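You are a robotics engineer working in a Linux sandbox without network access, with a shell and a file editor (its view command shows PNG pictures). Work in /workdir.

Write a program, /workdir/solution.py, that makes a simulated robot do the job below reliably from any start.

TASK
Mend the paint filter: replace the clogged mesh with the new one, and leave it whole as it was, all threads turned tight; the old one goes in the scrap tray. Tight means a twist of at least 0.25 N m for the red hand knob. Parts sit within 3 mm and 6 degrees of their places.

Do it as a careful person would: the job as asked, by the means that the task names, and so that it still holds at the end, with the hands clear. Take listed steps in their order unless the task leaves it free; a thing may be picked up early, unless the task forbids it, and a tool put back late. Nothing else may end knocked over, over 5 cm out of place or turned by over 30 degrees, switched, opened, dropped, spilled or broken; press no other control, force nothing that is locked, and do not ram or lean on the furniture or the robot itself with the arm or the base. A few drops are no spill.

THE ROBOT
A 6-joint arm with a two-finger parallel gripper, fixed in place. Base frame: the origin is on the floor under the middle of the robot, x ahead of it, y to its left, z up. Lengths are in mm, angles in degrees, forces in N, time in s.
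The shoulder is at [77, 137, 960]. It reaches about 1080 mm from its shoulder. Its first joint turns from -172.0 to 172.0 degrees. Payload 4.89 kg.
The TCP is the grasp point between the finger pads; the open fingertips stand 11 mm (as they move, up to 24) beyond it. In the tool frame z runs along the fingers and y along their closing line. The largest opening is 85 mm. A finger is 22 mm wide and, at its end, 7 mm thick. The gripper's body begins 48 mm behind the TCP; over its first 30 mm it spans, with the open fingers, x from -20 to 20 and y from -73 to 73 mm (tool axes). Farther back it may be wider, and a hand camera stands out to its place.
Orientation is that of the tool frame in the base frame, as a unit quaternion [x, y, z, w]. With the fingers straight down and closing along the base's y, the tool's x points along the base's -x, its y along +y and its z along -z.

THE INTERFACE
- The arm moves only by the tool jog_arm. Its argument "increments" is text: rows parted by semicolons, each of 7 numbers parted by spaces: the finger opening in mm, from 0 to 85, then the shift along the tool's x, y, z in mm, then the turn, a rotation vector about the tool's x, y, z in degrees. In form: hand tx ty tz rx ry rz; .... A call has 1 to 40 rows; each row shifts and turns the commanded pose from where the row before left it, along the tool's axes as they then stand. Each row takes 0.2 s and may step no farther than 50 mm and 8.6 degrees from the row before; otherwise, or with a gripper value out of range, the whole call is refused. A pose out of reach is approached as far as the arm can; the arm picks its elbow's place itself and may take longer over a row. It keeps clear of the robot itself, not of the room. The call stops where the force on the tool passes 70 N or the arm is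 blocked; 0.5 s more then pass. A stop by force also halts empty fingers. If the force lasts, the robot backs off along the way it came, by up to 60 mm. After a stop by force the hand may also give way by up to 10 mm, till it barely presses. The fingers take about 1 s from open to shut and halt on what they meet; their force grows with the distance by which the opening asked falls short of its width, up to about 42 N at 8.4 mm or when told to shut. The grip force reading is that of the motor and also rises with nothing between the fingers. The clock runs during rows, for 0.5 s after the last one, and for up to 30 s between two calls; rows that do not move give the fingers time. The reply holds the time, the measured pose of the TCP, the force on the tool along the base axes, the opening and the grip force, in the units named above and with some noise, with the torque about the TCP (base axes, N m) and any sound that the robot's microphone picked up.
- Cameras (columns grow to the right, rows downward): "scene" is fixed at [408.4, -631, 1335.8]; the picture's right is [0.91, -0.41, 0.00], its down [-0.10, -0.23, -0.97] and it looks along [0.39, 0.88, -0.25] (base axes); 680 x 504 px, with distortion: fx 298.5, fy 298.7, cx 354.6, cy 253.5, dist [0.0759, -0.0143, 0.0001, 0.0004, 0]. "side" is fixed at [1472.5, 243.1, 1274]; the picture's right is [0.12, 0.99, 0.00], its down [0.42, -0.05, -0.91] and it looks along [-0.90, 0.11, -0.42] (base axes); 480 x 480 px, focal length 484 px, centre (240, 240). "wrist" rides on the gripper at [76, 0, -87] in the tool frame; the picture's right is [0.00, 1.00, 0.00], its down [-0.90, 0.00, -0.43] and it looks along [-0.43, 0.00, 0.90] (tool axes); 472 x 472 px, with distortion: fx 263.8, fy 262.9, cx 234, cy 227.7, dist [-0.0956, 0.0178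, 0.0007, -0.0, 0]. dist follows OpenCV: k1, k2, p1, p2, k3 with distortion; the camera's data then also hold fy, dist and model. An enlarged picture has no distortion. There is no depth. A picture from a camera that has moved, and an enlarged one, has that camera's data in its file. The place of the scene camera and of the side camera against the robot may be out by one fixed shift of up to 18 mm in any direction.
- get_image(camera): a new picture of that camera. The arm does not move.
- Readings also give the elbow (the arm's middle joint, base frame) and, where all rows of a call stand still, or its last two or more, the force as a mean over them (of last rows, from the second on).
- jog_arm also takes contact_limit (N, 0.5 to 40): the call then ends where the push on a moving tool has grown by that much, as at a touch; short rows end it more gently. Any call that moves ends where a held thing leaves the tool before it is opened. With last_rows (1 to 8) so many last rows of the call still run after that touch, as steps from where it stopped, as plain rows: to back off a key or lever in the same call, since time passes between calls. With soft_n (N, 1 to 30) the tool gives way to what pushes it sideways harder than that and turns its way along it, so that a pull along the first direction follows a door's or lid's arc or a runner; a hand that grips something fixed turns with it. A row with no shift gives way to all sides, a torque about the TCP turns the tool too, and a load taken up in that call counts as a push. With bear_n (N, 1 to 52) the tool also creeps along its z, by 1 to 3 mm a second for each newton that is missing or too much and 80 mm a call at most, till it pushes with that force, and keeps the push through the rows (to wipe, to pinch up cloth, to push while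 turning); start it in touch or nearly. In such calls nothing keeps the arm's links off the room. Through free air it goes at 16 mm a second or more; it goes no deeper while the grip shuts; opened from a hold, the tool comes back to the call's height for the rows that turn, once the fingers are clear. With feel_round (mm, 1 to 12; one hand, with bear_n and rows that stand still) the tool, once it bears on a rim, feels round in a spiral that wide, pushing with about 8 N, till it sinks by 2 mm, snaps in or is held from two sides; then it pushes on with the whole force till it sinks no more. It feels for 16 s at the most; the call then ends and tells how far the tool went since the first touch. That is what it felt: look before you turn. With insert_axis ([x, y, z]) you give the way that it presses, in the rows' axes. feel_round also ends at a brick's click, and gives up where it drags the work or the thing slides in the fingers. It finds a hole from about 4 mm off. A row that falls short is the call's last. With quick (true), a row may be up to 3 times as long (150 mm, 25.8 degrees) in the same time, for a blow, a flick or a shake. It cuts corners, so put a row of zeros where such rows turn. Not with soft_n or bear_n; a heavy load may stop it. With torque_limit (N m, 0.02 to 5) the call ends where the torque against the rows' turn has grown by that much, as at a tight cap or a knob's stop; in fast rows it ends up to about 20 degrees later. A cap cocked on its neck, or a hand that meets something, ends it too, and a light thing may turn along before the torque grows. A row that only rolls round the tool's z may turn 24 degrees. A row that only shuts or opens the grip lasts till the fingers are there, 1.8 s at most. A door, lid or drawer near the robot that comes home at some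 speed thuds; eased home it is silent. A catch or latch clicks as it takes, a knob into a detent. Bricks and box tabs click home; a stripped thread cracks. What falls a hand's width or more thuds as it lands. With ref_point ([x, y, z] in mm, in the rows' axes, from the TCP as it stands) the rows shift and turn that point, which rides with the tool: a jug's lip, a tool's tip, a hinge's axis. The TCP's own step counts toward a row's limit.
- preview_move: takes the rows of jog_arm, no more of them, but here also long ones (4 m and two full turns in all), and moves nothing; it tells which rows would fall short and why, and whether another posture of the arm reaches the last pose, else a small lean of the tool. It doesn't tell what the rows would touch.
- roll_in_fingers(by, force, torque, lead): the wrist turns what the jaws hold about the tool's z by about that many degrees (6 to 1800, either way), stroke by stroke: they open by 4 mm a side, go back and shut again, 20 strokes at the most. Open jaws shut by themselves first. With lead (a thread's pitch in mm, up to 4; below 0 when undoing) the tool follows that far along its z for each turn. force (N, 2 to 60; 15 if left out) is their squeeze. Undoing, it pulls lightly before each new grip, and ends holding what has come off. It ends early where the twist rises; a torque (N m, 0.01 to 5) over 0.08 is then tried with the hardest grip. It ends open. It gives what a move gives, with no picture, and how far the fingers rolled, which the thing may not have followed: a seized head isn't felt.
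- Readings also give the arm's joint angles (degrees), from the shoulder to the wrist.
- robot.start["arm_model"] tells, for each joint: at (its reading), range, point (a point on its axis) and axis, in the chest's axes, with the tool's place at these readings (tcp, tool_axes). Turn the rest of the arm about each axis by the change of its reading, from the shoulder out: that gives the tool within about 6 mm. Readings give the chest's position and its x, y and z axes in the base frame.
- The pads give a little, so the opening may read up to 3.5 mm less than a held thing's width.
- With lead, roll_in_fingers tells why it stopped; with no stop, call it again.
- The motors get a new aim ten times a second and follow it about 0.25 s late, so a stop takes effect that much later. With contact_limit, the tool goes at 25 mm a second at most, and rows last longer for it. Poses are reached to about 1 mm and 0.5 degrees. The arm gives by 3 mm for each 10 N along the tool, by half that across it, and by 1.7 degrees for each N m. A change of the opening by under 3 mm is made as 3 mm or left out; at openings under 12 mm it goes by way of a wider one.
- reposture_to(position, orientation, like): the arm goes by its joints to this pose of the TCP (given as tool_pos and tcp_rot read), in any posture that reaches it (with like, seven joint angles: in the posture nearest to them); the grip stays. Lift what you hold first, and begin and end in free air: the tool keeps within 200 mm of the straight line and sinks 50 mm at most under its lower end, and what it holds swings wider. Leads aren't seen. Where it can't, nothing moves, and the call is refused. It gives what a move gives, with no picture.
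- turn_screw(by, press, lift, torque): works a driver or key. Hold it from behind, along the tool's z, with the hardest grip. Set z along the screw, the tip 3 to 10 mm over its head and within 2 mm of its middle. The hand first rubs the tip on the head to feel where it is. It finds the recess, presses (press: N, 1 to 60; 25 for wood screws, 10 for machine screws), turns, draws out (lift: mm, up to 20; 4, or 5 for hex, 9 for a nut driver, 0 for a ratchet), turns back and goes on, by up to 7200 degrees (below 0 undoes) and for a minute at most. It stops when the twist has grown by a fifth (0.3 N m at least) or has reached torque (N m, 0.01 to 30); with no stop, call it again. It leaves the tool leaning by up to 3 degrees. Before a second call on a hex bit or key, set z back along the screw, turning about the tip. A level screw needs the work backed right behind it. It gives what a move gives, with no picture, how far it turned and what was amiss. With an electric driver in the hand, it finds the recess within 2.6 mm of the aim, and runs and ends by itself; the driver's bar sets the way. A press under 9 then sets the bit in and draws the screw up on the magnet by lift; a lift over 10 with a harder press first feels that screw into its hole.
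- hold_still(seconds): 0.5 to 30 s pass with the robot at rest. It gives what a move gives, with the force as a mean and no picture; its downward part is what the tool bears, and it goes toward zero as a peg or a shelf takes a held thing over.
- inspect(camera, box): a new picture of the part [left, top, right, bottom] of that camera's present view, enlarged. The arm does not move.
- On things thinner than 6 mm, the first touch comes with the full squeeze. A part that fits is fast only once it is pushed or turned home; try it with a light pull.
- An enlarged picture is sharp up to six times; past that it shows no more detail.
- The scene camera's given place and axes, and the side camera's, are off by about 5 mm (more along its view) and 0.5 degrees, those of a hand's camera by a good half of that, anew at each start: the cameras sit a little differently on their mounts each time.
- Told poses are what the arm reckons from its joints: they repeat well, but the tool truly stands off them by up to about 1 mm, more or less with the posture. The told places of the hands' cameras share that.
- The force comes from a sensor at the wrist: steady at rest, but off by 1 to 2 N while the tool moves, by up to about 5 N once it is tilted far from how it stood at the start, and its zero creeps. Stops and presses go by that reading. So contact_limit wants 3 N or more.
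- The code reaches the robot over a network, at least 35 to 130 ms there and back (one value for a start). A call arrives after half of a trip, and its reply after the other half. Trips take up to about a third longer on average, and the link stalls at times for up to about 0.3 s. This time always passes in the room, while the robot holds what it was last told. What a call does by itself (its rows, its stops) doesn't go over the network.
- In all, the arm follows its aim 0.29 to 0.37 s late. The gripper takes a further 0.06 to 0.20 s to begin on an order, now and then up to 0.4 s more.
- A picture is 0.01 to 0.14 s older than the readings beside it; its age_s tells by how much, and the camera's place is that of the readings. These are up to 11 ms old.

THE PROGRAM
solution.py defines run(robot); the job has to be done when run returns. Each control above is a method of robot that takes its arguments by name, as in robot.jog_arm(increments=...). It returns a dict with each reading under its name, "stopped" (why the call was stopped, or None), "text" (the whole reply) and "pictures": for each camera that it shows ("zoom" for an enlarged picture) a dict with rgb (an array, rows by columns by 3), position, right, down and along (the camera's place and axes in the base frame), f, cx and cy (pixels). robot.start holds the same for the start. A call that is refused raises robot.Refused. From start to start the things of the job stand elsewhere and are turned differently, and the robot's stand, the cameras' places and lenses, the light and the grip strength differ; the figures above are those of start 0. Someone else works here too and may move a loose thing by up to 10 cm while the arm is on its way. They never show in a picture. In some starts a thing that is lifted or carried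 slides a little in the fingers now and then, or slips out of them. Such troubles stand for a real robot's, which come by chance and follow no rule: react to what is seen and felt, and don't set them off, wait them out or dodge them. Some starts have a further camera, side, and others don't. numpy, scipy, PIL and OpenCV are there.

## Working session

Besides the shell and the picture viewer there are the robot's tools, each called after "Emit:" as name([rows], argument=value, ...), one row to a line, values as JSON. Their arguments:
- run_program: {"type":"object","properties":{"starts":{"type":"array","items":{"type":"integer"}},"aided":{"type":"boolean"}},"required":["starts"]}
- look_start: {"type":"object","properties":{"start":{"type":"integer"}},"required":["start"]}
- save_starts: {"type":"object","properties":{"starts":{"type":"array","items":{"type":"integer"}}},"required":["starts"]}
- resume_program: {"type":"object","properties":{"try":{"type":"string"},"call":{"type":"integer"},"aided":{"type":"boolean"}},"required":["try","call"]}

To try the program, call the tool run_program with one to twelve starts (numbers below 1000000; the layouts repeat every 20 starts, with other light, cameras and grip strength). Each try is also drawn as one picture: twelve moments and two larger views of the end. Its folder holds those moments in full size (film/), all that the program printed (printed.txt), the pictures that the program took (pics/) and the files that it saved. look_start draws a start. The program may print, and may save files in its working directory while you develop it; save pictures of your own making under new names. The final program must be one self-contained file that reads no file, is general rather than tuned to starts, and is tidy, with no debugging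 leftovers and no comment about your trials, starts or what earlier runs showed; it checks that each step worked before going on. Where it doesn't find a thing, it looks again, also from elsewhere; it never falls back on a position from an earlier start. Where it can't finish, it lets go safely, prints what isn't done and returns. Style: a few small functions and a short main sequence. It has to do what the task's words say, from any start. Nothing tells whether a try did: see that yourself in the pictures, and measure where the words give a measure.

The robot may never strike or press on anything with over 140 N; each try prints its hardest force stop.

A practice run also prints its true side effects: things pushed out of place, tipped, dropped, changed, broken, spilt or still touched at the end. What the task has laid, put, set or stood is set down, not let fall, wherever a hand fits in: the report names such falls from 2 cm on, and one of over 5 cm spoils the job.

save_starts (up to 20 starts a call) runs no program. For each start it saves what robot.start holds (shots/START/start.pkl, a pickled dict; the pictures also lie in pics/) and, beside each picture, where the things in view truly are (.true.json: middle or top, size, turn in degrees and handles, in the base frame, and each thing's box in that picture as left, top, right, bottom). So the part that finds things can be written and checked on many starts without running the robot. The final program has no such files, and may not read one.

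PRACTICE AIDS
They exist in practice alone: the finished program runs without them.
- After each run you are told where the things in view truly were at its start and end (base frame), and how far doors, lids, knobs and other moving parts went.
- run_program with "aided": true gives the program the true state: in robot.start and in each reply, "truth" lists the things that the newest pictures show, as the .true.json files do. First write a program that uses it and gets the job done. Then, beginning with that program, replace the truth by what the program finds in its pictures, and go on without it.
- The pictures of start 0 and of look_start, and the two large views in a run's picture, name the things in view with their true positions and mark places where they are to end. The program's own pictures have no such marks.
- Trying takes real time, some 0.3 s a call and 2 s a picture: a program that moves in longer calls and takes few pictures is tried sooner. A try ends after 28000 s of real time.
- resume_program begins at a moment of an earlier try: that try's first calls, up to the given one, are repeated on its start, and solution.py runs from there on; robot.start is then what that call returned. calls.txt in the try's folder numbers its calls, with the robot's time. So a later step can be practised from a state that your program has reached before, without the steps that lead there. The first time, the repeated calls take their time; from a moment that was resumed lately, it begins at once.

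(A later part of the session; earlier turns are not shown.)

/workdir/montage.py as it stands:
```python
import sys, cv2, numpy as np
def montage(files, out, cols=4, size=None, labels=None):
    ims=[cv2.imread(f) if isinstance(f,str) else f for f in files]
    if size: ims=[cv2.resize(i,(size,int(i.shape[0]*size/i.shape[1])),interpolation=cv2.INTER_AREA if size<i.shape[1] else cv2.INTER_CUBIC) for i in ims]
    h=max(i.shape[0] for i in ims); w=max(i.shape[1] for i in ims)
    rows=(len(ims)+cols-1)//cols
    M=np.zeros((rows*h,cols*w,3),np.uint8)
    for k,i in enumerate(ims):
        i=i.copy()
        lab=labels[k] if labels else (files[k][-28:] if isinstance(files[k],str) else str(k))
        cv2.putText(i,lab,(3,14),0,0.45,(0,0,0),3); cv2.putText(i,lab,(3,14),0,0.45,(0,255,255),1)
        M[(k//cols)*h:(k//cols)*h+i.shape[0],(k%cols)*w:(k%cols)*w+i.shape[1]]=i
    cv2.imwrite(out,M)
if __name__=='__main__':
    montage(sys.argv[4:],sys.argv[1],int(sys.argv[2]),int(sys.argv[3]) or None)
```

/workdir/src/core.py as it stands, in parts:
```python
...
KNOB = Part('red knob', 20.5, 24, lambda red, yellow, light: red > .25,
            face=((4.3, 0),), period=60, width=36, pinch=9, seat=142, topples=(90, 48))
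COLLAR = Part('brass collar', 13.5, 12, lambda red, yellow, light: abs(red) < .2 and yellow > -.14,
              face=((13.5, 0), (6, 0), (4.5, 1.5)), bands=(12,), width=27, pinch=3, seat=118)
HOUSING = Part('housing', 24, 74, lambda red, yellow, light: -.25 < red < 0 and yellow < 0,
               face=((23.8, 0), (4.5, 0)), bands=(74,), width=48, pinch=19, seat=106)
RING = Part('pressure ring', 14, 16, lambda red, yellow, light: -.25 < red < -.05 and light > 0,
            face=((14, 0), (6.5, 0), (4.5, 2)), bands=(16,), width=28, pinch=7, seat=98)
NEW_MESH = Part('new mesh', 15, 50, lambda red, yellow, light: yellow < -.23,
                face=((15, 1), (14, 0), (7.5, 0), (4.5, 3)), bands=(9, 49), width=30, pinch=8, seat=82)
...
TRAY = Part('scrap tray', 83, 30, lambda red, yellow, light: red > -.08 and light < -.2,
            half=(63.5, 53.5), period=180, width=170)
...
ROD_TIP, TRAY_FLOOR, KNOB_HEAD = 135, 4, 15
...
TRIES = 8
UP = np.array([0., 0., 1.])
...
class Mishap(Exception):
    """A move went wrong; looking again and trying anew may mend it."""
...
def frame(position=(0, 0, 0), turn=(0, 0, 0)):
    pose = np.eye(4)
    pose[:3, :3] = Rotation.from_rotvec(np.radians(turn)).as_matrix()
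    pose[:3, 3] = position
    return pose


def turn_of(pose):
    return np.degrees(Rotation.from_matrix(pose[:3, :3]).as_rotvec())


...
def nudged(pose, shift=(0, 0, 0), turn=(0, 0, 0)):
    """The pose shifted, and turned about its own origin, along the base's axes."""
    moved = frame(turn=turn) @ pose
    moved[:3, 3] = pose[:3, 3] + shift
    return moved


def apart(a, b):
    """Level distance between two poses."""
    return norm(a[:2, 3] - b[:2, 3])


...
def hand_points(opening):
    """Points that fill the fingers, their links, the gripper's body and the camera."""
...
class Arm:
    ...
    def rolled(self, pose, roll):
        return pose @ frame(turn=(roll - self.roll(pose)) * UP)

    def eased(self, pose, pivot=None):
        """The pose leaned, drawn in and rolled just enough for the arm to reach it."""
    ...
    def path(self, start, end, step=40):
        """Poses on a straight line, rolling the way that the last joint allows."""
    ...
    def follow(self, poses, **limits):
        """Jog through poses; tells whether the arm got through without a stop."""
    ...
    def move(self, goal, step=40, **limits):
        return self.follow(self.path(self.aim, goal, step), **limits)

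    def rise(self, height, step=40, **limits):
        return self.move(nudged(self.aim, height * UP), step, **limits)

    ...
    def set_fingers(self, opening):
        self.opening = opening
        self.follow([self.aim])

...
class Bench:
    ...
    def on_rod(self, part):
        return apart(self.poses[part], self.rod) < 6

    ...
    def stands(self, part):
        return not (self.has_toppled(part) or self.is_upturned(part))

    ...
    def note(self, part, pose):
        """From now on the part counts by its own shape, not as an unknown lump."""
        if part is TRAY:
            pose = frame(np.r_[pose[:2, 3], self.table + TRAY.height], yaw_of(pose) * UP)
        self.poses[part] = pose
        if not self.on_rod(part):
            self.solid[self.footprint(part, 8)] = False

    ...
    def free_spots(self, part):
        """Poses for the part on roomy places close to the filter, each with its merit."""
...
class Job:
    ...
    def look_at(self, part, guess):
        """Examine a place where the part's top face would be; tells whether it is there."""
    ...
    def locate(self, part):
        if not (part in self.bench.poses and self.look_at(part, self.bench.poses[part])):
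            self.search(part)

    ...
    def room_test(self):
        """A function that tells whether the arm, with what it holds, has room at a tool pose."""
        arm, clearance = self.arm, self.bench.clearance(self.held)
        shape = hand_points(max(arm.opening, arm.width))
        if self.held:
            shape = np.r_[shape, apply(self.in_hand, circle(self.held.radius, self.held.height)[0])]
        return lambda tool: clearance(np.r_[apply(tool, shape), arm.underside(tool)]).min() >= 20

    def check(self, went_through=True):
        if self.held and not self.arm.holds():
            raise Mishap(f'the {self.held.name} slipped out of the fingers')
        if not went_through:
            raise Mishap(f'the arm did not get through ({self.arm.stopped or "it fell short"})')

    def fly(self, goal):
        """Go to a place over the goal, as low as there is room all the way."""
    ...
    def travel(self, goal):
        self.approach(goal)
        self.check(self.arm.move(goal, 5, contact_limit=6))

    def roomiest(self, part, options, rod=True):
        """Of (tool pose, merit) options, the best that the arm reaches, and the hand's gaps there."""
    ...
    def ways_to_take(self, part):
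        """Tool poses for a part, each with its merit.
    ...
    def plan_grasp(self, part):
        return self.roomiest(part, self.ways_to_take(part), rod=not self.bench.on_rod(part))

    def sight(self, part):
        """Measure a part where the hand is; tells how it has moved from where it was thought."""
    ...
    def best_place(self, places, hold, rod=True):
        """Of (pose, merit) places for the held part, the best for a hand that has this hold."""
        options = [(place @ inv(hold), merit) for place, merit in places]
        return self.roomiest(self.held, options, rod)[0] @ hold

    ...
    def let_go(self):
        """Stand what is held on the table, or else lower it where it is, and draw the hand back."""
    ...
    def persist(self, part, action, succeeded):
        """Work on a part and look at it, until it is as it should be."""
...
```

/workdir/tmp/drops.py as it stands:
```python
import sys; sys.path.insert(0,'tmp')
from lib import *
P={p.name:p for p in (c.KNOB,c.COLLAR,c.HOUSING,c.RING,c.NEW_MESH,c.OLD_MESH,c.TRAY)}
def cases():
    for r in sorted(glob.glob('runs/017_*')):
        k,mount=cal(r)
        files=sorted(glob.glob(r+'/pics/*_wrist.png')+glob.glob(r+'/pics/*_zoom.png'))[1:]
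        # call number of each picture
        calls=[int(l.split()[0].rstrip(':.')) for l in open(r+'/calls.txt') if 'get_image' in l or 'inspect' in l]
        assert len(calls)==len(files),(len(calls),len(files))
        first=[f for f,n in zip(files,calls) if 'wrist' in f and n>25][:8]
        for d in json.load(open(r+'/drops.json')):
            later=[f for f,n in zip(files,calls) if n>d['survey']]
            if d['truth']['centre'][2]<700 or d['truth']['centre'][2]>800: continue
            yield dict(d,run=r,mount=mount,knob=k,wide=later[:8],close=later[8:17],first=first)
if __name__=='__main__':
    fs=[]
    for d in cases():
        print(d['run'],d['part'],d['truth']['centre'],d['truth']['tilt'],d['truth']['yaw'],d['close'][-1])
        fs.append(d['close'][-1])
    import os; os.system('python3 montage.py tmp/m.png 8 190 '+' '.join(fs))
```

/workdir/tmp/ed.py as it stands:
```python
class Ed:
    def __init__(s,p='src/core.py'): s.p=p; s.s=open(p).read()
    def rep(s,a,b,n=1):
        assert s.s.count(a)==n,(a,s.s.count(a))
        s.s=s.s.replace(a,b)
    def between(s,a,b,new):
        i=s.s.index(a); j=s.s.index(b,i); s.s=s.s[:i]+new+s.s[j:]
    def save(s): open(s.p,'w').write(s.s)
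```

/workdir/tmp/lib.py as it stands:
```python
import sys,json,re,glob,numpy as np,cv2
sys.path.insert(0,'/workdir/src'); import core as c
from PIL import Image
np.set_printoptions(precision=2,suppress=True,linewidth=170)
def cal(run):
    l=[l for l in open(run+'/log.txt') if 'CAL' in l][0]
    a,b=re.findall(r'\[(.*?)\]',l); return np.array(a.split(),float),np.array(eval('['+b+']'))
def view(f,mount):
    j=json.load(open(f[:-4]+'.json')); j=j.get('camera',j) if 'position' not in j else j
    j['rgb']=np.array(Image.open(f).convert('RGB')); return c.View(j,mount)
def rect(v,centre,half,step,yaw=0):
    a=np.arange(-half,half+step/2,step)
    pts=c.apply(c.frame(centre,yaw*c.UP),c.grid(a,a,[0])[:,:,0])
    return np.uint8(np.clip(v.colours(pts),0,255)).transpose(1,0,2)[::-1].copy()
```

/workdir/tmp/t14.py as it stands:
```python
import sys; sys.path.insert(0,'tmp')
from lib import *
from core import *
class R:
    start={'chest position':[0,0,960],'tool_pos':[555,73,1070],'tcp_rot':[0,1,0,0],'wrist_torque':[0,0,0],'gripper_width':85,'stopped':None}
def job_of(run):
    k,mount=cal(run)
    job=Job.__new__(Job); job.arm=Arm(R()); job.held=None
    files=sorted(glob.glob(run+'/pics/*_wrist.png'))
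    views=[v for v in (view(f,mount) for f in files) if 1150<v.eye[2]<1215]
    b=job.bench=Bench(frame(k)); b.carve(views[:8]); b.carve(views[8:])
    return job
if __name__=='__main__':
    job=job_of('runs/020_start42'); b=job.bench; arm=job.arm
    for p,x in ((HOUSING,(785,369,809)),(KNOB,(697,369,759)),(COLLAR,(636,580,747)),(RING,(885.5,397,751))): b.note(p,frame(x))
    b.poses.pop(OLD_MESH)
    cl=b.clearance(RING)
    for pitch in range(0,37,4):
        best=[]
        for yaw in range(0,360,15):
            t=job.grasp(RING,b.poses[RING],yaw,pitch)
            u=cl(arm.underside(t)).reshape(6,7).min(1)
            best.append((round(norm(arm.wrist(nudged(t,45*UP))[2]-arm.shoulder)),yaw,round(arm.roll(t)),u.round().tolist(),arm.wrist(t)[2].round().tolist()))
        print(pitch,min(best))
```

```bash
cd /workdir && grep -v "survey/fly\|look_round/stoop" runs/022_start10/log.txt | awk '/^351 /{f=1} f' | cut -c1-190 | sed -n 1,6p; echo ====; grep -v "survey/fly\|look_round/stoop" runs/022_start5/log.txt | awk '/TEST SLIP clogged mesh at \[-15/{f=1} f' | cut -c1-170 | grep -v "FIT.* q 0.[0-3]" | grep "SEE\|PLAN\|##\|HOLD\|stopped" | head -40; python3 - <<'EOF'
import glob,os
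def pic(run,call):
    files=sorted(glob.glob(run+'/pics/*_wrist.png')+glob.glob(run+'/pics/*_zoom.png'))
    calls=[int(l.split()[0].rstrip(':.')) for l in open(run+'/calls.txt') if 'get_image' in l or 'inspect' in l]
    return files,calls
f,c=pic('runs/022_start10',0); print(len(f),len(c))
EOF
```

```text
351    SEE pressure ring ok [746.8 439.  748.8] off [-0.1  0.2 -0.3] tilt 90/90 az -120 yaw -30 sc 0.62 q 0.92 err [-1.2  0.9 -0.2]
352 744s take_off/pick/reach_for [741.6 429.8 784.7] tilt 39.9 j6 -38.2 F [ 4.   0.4 -1.7] T 0.32 w 40.0  
353 746s take_off/pick/reach_for [742.2 430.  765.4] tilt 39.8 j6 -38.2 F [ 3.6  0.3 -1.1] T 0.32 w 40.0 stopped in row 7: the force on the tool changed by as much a 
## Looking again: the arm did not get through (stopped in row 7: the force on the tool changed by as much as was asked; the commanded pose now lies on the row's line, as far along as the too
354 749s let_go [741.7 430.1 810.7] tilt 39.8 j6 -38.2 F [ 4.7  0.5 -2.3] T 0.37 w 40.0  
355 753s locate/look_at/stoop/approach/fly [702.7 361.2 813.7] tilt 0.1 j6 -41.5 F [-0.3  0.2  0.3] T 0.02 w 40.0  
====
## TEST SLIP clogged mesh at [-15. 164. 199.]
## Looking again: the clogged mesh slipped out of the fingers.
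349    SEE clogged mesh NONE [605.3 691.4 965.2] off [12.4  2.   2.2] tilt 14/90 az -72 yaw -29 sc 0.06 q 0.17 err [ 80.4 -25.  191. ]
351    SEE clogged mesh NONE [603.5 519.4 806.5] off [ -5.   -5.3 -10.6] tilt 5/90 az -81 yaw 0 sc 0.33 q 0.39 err [  80.1 -200.6   31.6]
369    SEE clogged mesh NONE [713.4 819.7 767.4] off [  4.3   3.9 -17.7] tilt 8/90 az -73 yaw 0 sc 0.17 q 0.20 err [189.3 101.   -7.4]
371    SEE clogged mesh NONE [781.8 815.8 769.8] off [  8.7   8.9 -15.3] tilt 6/90 az -6 yaw 0 sc 0.16 q 0.17 err [256.1  94.1  -5. ]
397    SEE clogged mesh ok [544.6 711.9 750.3] off [-0.5  0.1 -0.1] tilt 90/90 az -22 yaw 69 sc 0.48 q 0.90 err [-1.6 -0.8  0.3]
399    SEE scrap tray ok [788.1 624.5 759. ] off [ 0.1  0.7 -6.1] tilt 2/0 az 93 yaw -20 sc 0.61 q 0.85 err [-0.8 -0.  -6. ]
   PLAN clogged mesh [537.2 714.9 767.8] roll -111 tilt 0 gap 27 inside 0
404    SEE clogged mesh ok [545.2 712.  750.1] off [ 0.6  0.1 -0.2] tilt 90/90 az -22 yaw 68 sc 0.46 q 0.80 err [-1.1 -0.7  0.1]
407    SEE clogged mesh ok [545.3 712.1 750.2] off [0.1 0.1 0.1] tilt 90/90 az -22 yaw 68 sc 0.47 q 0.83 err [-0.9 -0.6  0.2]
410    SEE clogged mesh ok [544.9 711.7 775. ] off [-0.4 -0.7 -0.4] tilt 90/90 az -23 yaw 68 sc 0.44 q 0.84 err [-1.1 -0.7  0.1]
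   HOLD [ 8.3  1.  17.6] axis [57.3  0.9]
   PLAN clogged mesh [640.2 704.6 763.5] roll 42 tilt 40 gap 30 inside 0
414    SEE clogged mesh NONE [640.  701.3 791. ] off [-3.1 -3.8 16. ] tilt 88/135 az -179 yaw -93 sc 0.19 q 0.23 err [-8.  -5.2 27.3]
414    SEE clogged mesh NONE [637.5 702.  781.8] off [-5.6 -3.1 20.8] tilt 89/135 az 178 yaw -94 sc 0.08 q 0.15 err [-10.6  -5.7  18.4]
## Looking again: the clogged mesh cannot be made out in the fingers.
   PLAN clogged mesh [640.2 704.6 763.5] roll 42 tilt 40 gap 30 inside 0
418    SEE clogged mesh NONE [640.2 701.  790.7] off [-2.7 -3.7 15.7] tilt 88/135 az -179 yaw -94 sc 0.19 q 0.24 err [-7.9 -4.6 26.9]
418    SEE clogged mesh NONE [645.2 697.3 752.5] off [ 2.3 -7.4 -8.6] tilt 93/135 az -176 yaw -79 sc 0.08 q 0.12 err [-2.8 -7.  -9.3]
419 878s let_go/rise [651.1 704.2 792. ] tilt 0.4 j6 40.6 F [ 1.2  0.1 -0.2] T 0.0 w 29.5 stopped in row 3: the force on the tool changed by as much a 
424    SEE clogged mesh NONE [648.9 703.8 779.9] off [ 6.2 -1.2  5.4] tilt 90/90 az -180 yaw -89 sc 0.13 q 0.11 err [ 8.9 50.9 31. ]
426    SEE clogged mesh NONE [591.6 519.8 833.8] off [-16.9  -4.8  16.7] tilt 5/90 az 82 yaw 0 sc 0.14 q 0.21 err [ -73.8 -135.4   59.9]
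444    SEE clogged mesh NONE [709.3 819.4 775.5] off [ 0.2  3.6 -9.6] tilt 21/90 az -131 yaw -2 sc 0.19 q 0.18 err [ 50.1 173.1   3.1]
446    SEE clogged mesh NONE [773.7 808.2 784.2] off [-0.4 -1.6 -0.9] tilt 17/90 az -81 yaw 0 sc 0.17 q 0.17 err [107.5 162.4  11.3]
471    SEE clogged mesh ok [639.  649.8 749.4] off [ 0.3  0.  -0.3] tilt 90/90 az -172 yaw -83 sc 0.49 q 0.88 err [-1.2  0.3  0.5]
473    SEE scrap tray ok [785.2 619.3 769.3] off [-2.9 -5.2  4.2] tilt 1/0 az -71 yaw -20 sc 0.56 q 0.87 err [-3.8 -4.5  4.3]
   PLAN clogged mesh [646.9 650.9 766.9] roll 31 tilt 0 gap 0 inside 2
   PLAN clogged mesh [646.9 650.9 766.9] roll 31 tilt 0 gap 0 inside 2
494    SEE clogged mesh ok [638.7 649.4 749.4] off [-0.3 -0.4 -0. ] tilt 90/90 az -172 yaw -82 sc 0.45 q 0.77 err [-1.5 -0.1  0.4]
497    SEE clogged mesh ok [638.6 649.4 749.7] off [-0.1 -0.   0.3] tilt 90/90 az -172 yaw -82 sc 0.42 q 0.82 err [-1.6 -0.1  0.7]
500    SEE clogged mesh ok [639.4 649.2 771.3] off [ 1.4  0.3 -0.4] tilt 90/90 az -172 yaw -82 sc 0.43 q 0.83 err [-1.8 -0.3  0.3]
   HOLD [ 7.2 -0.2 21.3] axis [57.3 -0. ]
   PLAN clogged mesh [640.2 704.6 763.5] roll 42 tilt 40 gap 30 inside 0
504    SEE clogged mesh ok [643.4 704.4 775. ] off [ 0.1 -0.2 -0. ] tilt 90/90 az 180 yaw -91 sc 0.42 q 0.82 err [-1.6 -0.6 -0. ]
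   HOLD [ 7.1 -0.4 21.3] axis [57.3  0. ]
506 1068s take_off/park/lay_down/set_down/rise [650.2 704.7 770.7] tilt 0.0 j6 41.7 F [ 0.4  0.2 -0.1] T 0.01 w 28.8 stopped in row 10: the force on the tool changed by a
511    SEE clogged mesh ok [643.2 704.6 749.3] off [ 0.1  0.3 -0. ] tilt 90/90 az -180 yaw -91 sc 0.50 q 0.86 err [-1.8 -0.4  0.4]
513    SEE scrap tray ok [788.8 623.8 759.2] off [ 3.6  4.5 -5.9] tilt 1/0 az 99 yaw -20 sc 0.57 q 0.92 err [-0.2 -0.5 -5.8]
   PLAN clogged mesh [639.9 704.6 762.8] roll 42 tilt 40 gap 30 inside 0
168 167
```

```bash
cd /workdir && grep -B9 "found no footing" runs/022_start3/log.txt | cut -c1-185; echo ====; grep -B8 -A3 "did not get through" runs/022_start0/log.txt | cut -c1-185; grep "FOUND" runs/022_start*/log.txt | sed -E 's/runs.022_start//; s/.log.txt: *FOUND//; s/\{.*//' | tr '\n' ';'
```

```text
   PLAN red knob [592.7 652.4 768.3] roll 80 tilt 40 gap 35 inside 0
177 405s take_off/park/lay_down/set_down/carry_to/travel/approach/fly [597.9 650.6 795.5] tilt 18.4 j6 70.4 F [1.1 0.4 0.4] T -0.02 w 40.8  
178 406s take_off/park/lay_down/set_down/carry_to/travel/approach/fly [598.3 650.5 795.8] tilt 19.2 j6 75.1 F [0.5 0.1 0.7] T 0.0 w 40.8  
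179 408s take_off/park/lay_down/set_down/carry_to/travel/approach [598.4 650.5 795.8] tilt 19.2 j6 75.1 F [0.4 0.1 0.9] T 0.0 w 40.8  
180 409s take_off/park/lay_down/set_down/carry_to/travel [598.4 650.5 795.8] tilt 19.2 j6 75.1 F [0.7 0.  0.7] T 0.0 w 40.8  
181    SEE red knob ok [594.3 653.4 779.6] off [-0.5  2.1 -0.2] tilt 90/90 az 151 yaw 60 sc 0.48 q 0.86 err [-0.2  0.5 -0.4]
   HOLD [10.   0.6 13.6] axis [54.1  0.1]
182 412s take_off/park/lay_down/set_down [598.1 648.3 776.1] tilt 19.2 j6 75.5 F [0.9 0.5 1.2] T -0.02 w 40.8  
183 415s take_off/park/lay_down/set_down/rise [598.3 648.4 769.2] tilt 19.3 j6 75.5 F [1.2 0.4 3.8] T -0.01 w 40.8  
## Looking again: the red knob found no footing where it should.
====
   PLAN red knob [595.5 544.4 766.9] roll -31 tilt 1 gap 0 inside 2
589 1319s fit/pick/reach_for/set_fingers [ 625.   550.7 1094.8] tilt 0.4 j6 -158.0 F [ 0.4 -0.6 -1.2] T 0.05 w 53.2  
590 1325s fit/pick/reach_for/travel/approach/fly [ 595.1  544.7 1094.1] tilt 0.4 j6 -30.8 F [ 0.5 -0.4 -0.9] T 0.07 w 53.2  
591 1328s fit/pick/reach_for/travel/approach [595.7 544.7 824.8] tilt 0.4 j6 -30.8 F [ 0.3 -0.6 -0.6] T 0.06 w 53.2  
592 1330s fit/pick/reach_for/travel [596.  544.7 800.5] tilt 0.4 j6 -30.8 F [ 0.4 -0.5 -0.5] T 0.07 w 53.2  
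593    SEE red knob ok [595.8 545.1 758.8] off [0.2 0.7 0.5] tilt 0/0 az -5 yaw 6 sc 0.50 q 0.88 err [-1.2  0.1 -0.2]
594 1332s fit/pick/reach_for [596.4 545.6 790.9] tilt 0.1 j6 -31.0 F [ 0.5 -0.5 -0.6] T 0.05 w 53.2  
595 1334s fit/pick/reach_for [595.9 545.1 770. ] tilt 0.2 j6 -31.0 F [ 0.1 -0.7 -0.8] T 0.04 w 53.2 stopped in row 7: the force on the tool changed by as much a 
## Looking again: the arm did not get through (stopped in row 7: the force on the tool changed by as much as was asked; the commanded pose now lies on the row's line, as far along as th
596 1337s let_go [595.9 545.2 815.6] tilt 0.1 j6 -31.0 F [ 0.4 -0.3 -1.2] T 0.04 w 53.2  
597 1339s locate/look_at/fly [598.6 551.3 840.2] tilt 0.1 j6 -30.7 F [ 0.  -0.5 -0.6] T 0.04 w 53.2  
598    SEE red knob ok [595.6 544.9 759. ] off [-0.2 -0.2  0.2] tilt 0/0 az 47 yaw 6 sc 0.55 q 0.90 err [-1.5 -0.2  0. ]
0 red knob [-202.5  178.4   23.9] tilt 45 ;0 red knob [-190.    86.    17.8] tilt 90 ;0 red knob [-184.1  145.6   18.1] tilt 90 ;0 red knob [-62.9 169.4  23.8] tilt 1 ;0 housing [  0.5   0.3 105.7] tilt 0 ;0 brass collar [ 13.9 104.7  11.9] tilt 1 ;10 pressure ring [ 0.6  0.1 98.3] tilt 0 ;10 pressure ring [ 88.4 -36.8  14.1] tilt 90 ;13 red knob [-131.7   51.1   24.1] tilt 1 ;13 housing [-156.2   91.6   22.9] tilt 90 ;15 brass collar [-67.6 111.8  12.5] tilt 0 ;15 housing [  0.    0.3 105.6] tilt 0 ;15 clogged mesh [  97.7 -167.4   23. ] tilt 90 ;16 brass collar [-132.7  -31.4   12.4] tilt 0 ;16 housing [  0.2   0.4 105.3] tilt 0 ;16 new mesh [-66.4  95.7  15. ] tilt 90 ;16 new mesh [-72.7  77.8  15.1] tilt 90 ;16 pressure ring [113.9  98.6  16.5] tilt 0 ;18 red knob [-309.2  337.2   17.7] tilt 4 ;19 red knob [31.8 89.8 25.6] tilt 2 ;19 pressure ring [ 19.7 180.7  17.8] tilt 0 ;19 clogged mesh [-110.3   46.2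   23. ] tilt 90 ;19 new mesh [136.3  53.6  14.8] tilt 90 ;2 red knob [-41.4 200.7  29.5] tilt 8 ;3 red knob [ -44.  -185.7   16.1] tilt 1 ;3 red knob [ 71.8 105.4  25.1] tilt 1 ;3 pressure ring [ 0.1 -0.2 98.1] tilt 0 ;3 housing [-135.1  -32.4   73.5] tilt 1 ;5 brass collar [28.3 96.3 12.2] tilt 0 ;5 clogged mesh [ 61.4 123.6  15.3] tilt 90 ;5 clogged mesh [-63.9 187.3  15.2] tilt 90 ;5 clogged mesh [ 30.5 125.1  14.3] tilt 90 ;5 clogged mesh [126.2  -2.5  14.8] tilt 90 ;7 brass collar [-52.6  80.4  12.8] tilt 0 ;9 new mesh [-70.6  82.7  15.3] tilt 90 ;9 new mesh [-14.4 102.   15.6] tilt 90 ;9 new mesh [-175.5   -6.6   50.2] tilt 0 ;9 brass collar [-121.7   91.8   12.9] tilt 0 ;9 red knob [ 33.4 179.   24.4] tilt 1 ;
```

```bash
cd /workdir && for n in 9 16 19; do grep "SEE new mesh ok" runs/022_start$n/log.txt | tail -1 | cut -c1-150; done; cat > tmp/t19.py <<'EOF'
import sys,os; sys.path.insert(0,'tmp')
from drops import *
def pics(run):
    files=sorted(glob.glob(run+'/pics/*_wrist.png')+glob.glob(run+'/pics/*_zoom.png'))[1:]
    calls=[int(l.split()[0].rstrip(':.')) for l in open(run+'/calls.txt') if 'get_image' in l or 'inspect' in l]
    return dict(zip(calls,files))
run='runs/022_start9'; P_=pics(run)
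fits=[l.split() for l in open(run+'/log.txt') if 'FIT new mesh' in l][:8]
print([(f[0],f[5]) for f in fits])
os.system('python3 montage.py tmp/m.png 4 300 '+' '.join(P_[int(f[0])] for f in fits))
EOF
python3 tmp/t19.py
```

```text
431    SEE new mesh ok [610.4 376.5 817. ] off [-0.5  0.2  0.1] tilt 1/180 az 12 yaw -165 sc 0.41 q 0.75 err [0.1 1.4 0. ]
426    SEE new mesh ok [558.7 475.1 816.9] off [-0.3 -0.4  0.3] tilt 1/180 az -6 yaw -75 sc 0.42 q 0.75 err [-1.6  0.1 -0.1]
381    SEE new mesh ok [710.9 375.6 816.1] off [-0.1  0.1 -0.3] tilt 1/180 az 86 yaw -60 sc 0.43 q 0.75 err [ 0.9  1.3 -0.9]
[('250', '0.82'), ('252', '0.24'), ('254', '0.21'), ('257', '0.89'), ('259', '0.81'), ('261', '0.22'), ('263', '0.25'), ('266', '0.78')]
```

View /workdir/tmp/m.png

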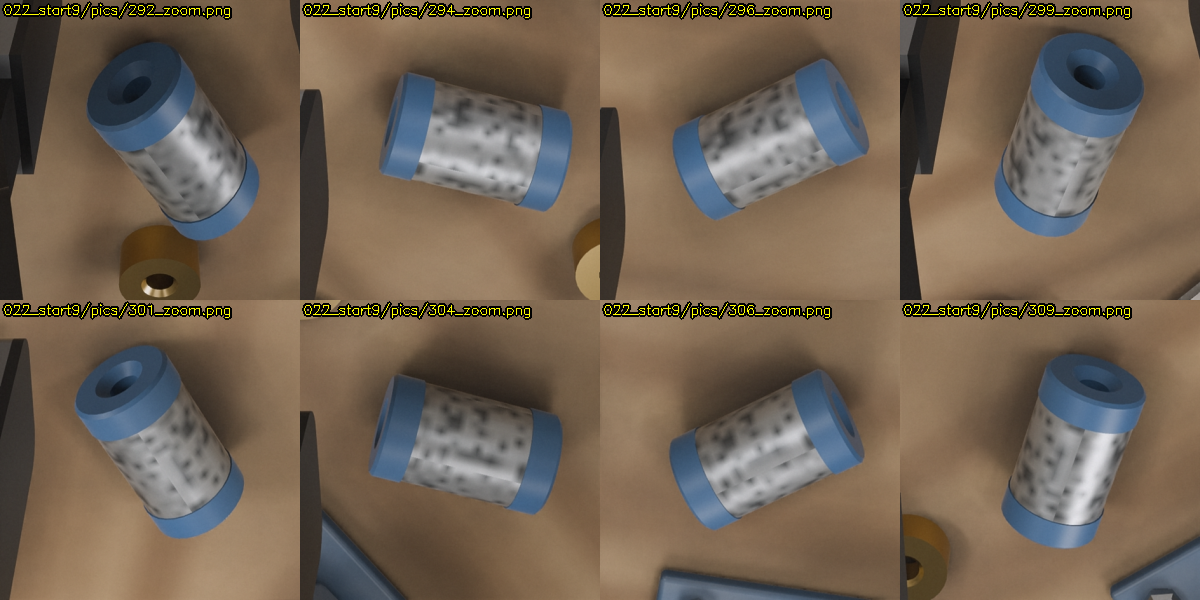

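```bash
cd /workdir && cp src/core.py src/core_022.py && cat > tmp/e22.py <<'EOF'
import sys; sys.path.insert(0,'tmp')
from ed import Ed
e=Ed()
e.rep("from scipy.ndimage import binary_erosion, binary_opening, distance_transform_edt",
      "from scipy.ndimage import binary_erosion, binary_opening, distance_transform_edt, maximum_filter")
e.rep("        return apart(self.poses[part], self.rod) < 6\n","        return apart(self.poses[part], self.rod) < .45 * part.radius\n")
e.rep('''        self.twist_held = 0                # what the knob has stood
''','''        self.balked = []                   # grasps that the hand did not get to
        self.twist_held = 0                # what the knob has stood
''')
e.rep('''    def search(self, part):
''','''    def look_on_rod(self, part):
        """Tells whether the part is on its seat or, like a bell, hangs on the rod's tip."""
        bench = self.bench
        for height in [part.seat] + [ROD_TIP + 3] * (part is HOUSING):
            if self.look_at(part, nudged(bench.rod, height * UP)) and bench.on_rod(part):
                return True
        bench.poses.pop(part, None)
        return False

    def search(self, part):
''')
e.rep('''        if part.seat and self.look_at(part, bench.seat(part)) and bench.on_rod(part):
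            return
        bench.poses.pop(part, None)
''','''        if part.seat and self.look_on_rod(part):
            return
''')
e.rep('''    def approach(self, goal):
        """Fly over the goal, and come down as far as there is room."""
        self.fly(goal)
''','''    def skim(self, goal):
        """Go straight for the goal, lifting only over what stands in the way."""
        arm, has_room = self.arm, self.room_test()
        line = [arm.aim] + arm.path(arm.aim, goal, 25)[:-2]
        needs = [next((lift for lift in range(0, 300, 10)
                       if has_room(arm.eased(nudged(pose, lift * UP)))), 300) for pose in line]
        way = [arm.aim]
        for pose, lift in zip(line, maximum_filter(needs, 3)):
            way += arm.path(way[-1], arm.eased(nudged(pose, lift * UP)), 30)[:-2]
        self.check(arm.follow(way[1:] + way[-1:] * 2))

    def approach(self, goal):
        """Get over the goal, keeping a held part low, and come down as far as there is room."""
        (self.skim if self.held else self.fly)(goal)
''')
e.rep('''        shape, rated = hand_points(part.opening), []
''','''        shape, rated = hand_points(part.opening), []
        handy_roll = arm.roll(arm.aim) if self.held else 0
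''')
e.rep("rated.append((merit - .01 * abs(arm.roll(tool)), tool, gaps))","rated.append((merit - .05 * abs(arm.roll(tool) - handy_roll), tool, gaps))")
e.rep('''        return self.roomiest(part, self.ways_to_take(part), rod=not self.bench.on_rod(part))
''','''        def was_balked(tool):
            return any(apart(tool, other) < 25 and (abs(inv(tool) @ other).diagonal() > .95).all()
                       for other in self.balked)
        ways = [(tool, merit - 30 * was_balked(tool)) for tool, merit in self.ways_to_take(part)]
        return self.roomiest(part, ways, rod=not self.bench.on_rod(part))
''')
e.rep('''        arm.set_fingers(part.opening)
        self.travel(nudged(tool, (part.pinch + 25) * UP))
''','''        self.balked.append(tool)
        arm.set_fingers(part.opening)
        self.travel(nudged(tool, (part.pinch + 25) * UP))
''')
e.rep('''        self.check(arm.move(tool, 5, contact_limit=5))
        if apart(self.sight(part) @ tool, tool) > 3:
            raise Mishap(f'the {part.name} moved away from the fingers')
''','''        if not arm.move(tool, 5, contact_limit=5):
            self.check(arm.pose[2, 3] < tool[2, 3] + 4)
            arm.rise(2)
        if apart(self.sight(part) @ tool, tool) > 3:
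            raise Mishap(f'the {part.name} moved away from the fingers')
        self.balked.pop()
''')
e.rep("arm.rise(-9, 1, contact_limit=3)","arm.rise(-13, 1, contact_limit=3)")
e.rep('''    def persist(self, part, action, succeeded):
        """Work on a part and look at it, until it is as it should be."""
        for _ in range(TRIES):
            try:
                (action if self.bench.stands(part) else self.take_off)(part)
            except Mishap as mishap:
                print(f'Looking again: {mishap}.')
            self.let_go()
            self.locate(part)
''','''    def persist(self, part, action, succeeded):
        """Work on a part and look at it, until it is as it should be.

        A mishap may have knocked the other parts about, so then they get a look too.
        """
        for _ in range(TRIES):
            others = []
            try:
                (action if self.bench.stands(part) else self.take_off)(part)
            except Mishap as mishap:
                print(f'Looking again: {mishap}.')
                others = [other for other in (KNOB, COLLAR, HOUSING, RING, NEW_MESH)
                          if other is not part and not self.bench.on_rod(other)]
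            self.let_go()
            for sought in [part] + others:
                self.locate(sought)
''')
e.save()
EOF
python3 tmp/e22.py && cat > tmp/t20.py <<'EOF'
import sys,time; sys.path.insert(0,'tmp')
from t14 import *
job=job_of('runs/020_start41'); b=job.bench; arm=job.arm; job.balked=[]
b.note(NEW_MESH,frame((589,519,785))); b.note(TRAY,frame((852,349,765),(0,0,-14)))
def show(way,**k):
    p=arm.aim; mx=0
    for q in way:
        d=inv(p)@q; mx=max(mx,norm(d[:3,3])/50,norm(turn_of(d))/8.6); p=q
    print('  ',len(way),'rows max %.2f'%mx,[(round(apart(q,b.rod)),round((q@job.in_hand)[2,3]-job.held.height-b.table)) for q in way]); arm.aim=arm.pose=p; return True
arm.follow=show; job.check=lambda *a:None
for part,roll in ((KNOB,-170),(COLLAR,0),(HOUSING,0)):
    job.held=None; tool=arm.rolled(job.plan_grasp(part)[0],roll); job.held=part; job.in_hand=inv(tool)@b.poses[part]
    arm.width=part.width; arm.opening=part.width-12
    arm.aim=nudged(tool,(ROD_TIP+12-(part.seat-part.height))*UP)
    t=time.time(); target=job.best_place(b.free_spots(part),job.in_hand); t1=time.time()
    print(part.name,target[:3,3],'roll',round(arm.roll(target@inv(job.in_hand)))); job.skim(nudged(target,25*UP)@inv(job.in_hand)); print('   t',round(t1-t,2),round(time.time()-t1,2))
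    b.note(part,target)
for part in (HOUSING,COLLAR):
    job.held=None; tool=job.plan_grasp(part)[0]; job.held=part; job.in_hand=inv(tool)@b.poses[part]; arm.aim=nudged(tool,25*UP)
    arm.width=part.width; arm.opening=part.width-12
    seat=b.seat(part); target=job.best_place([(nudged(seat,turn=y*UP),0) for y in range(0,360,15)],job.in_hand,rod=False)
    print(part.name,'roll',round(arm.roll(tool)),round(arm.roll(target@inv(job.in_hand))))
    job.skim(nudged(target,(ROD_TIP+part.height-part.seat+15)*UP)@inv(job.in_hand)); b.note(part,seat)
EOF
python3 tmp/t20.py
```

```text
red knob [524.  421.1 758.7] roll -161
   13 rows max 0.49 [(0, 167), (18, 172), (36, 156), (53, 141), (62, 129), (71, 116), (80, 93), (89, 71), (107, 56), (125, 40), (142, 25), (142, 25), (142, 25)]
   t 0.71 0.38
brass collar [704.  481.1 746.7] roll -84
   17 rows max 0.81 [(0, 167), (9, 168), (18, 168), (26, 159), (35, 149), (44, 140), (53, 121), (62, 111), (66, 92), (70, 72), (79, 63), (88, 53), (97, 44), (105, 34), (114, 25), (114, 25), (114, 25)]
   t 0.67 0.31
housing [524.  316.1 808.7] roll -31
   13 rows max 0.49 [(0, 167), (18, 172), (37, 156), (55, 141), (65, 119), (74, 96), (83, 83), (92, 71), (111, 56), (129, 40), (148, 25), (148, 25), (148, 25)]
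   t 0.69 0.29
housing roll -24 -24
   13 rows max 0.49 [(148, 25), (129, 41), (111, 56), (92, 72), (83, 85), (74, 98), (65, 120), (55, 143), (37, 159), (18, 174), (0, 170), (0, 170), (0, 170)]
brass collar roll -78 -84
   13 rows max 0.48 [(114, 25), (98, 43), (90, 62), (82, 81), (73, 95), (65, 109), (57, 122), (49, 136), (33, 154), (16, 172), (0, 170), (0, 170), (0, 170)]
```

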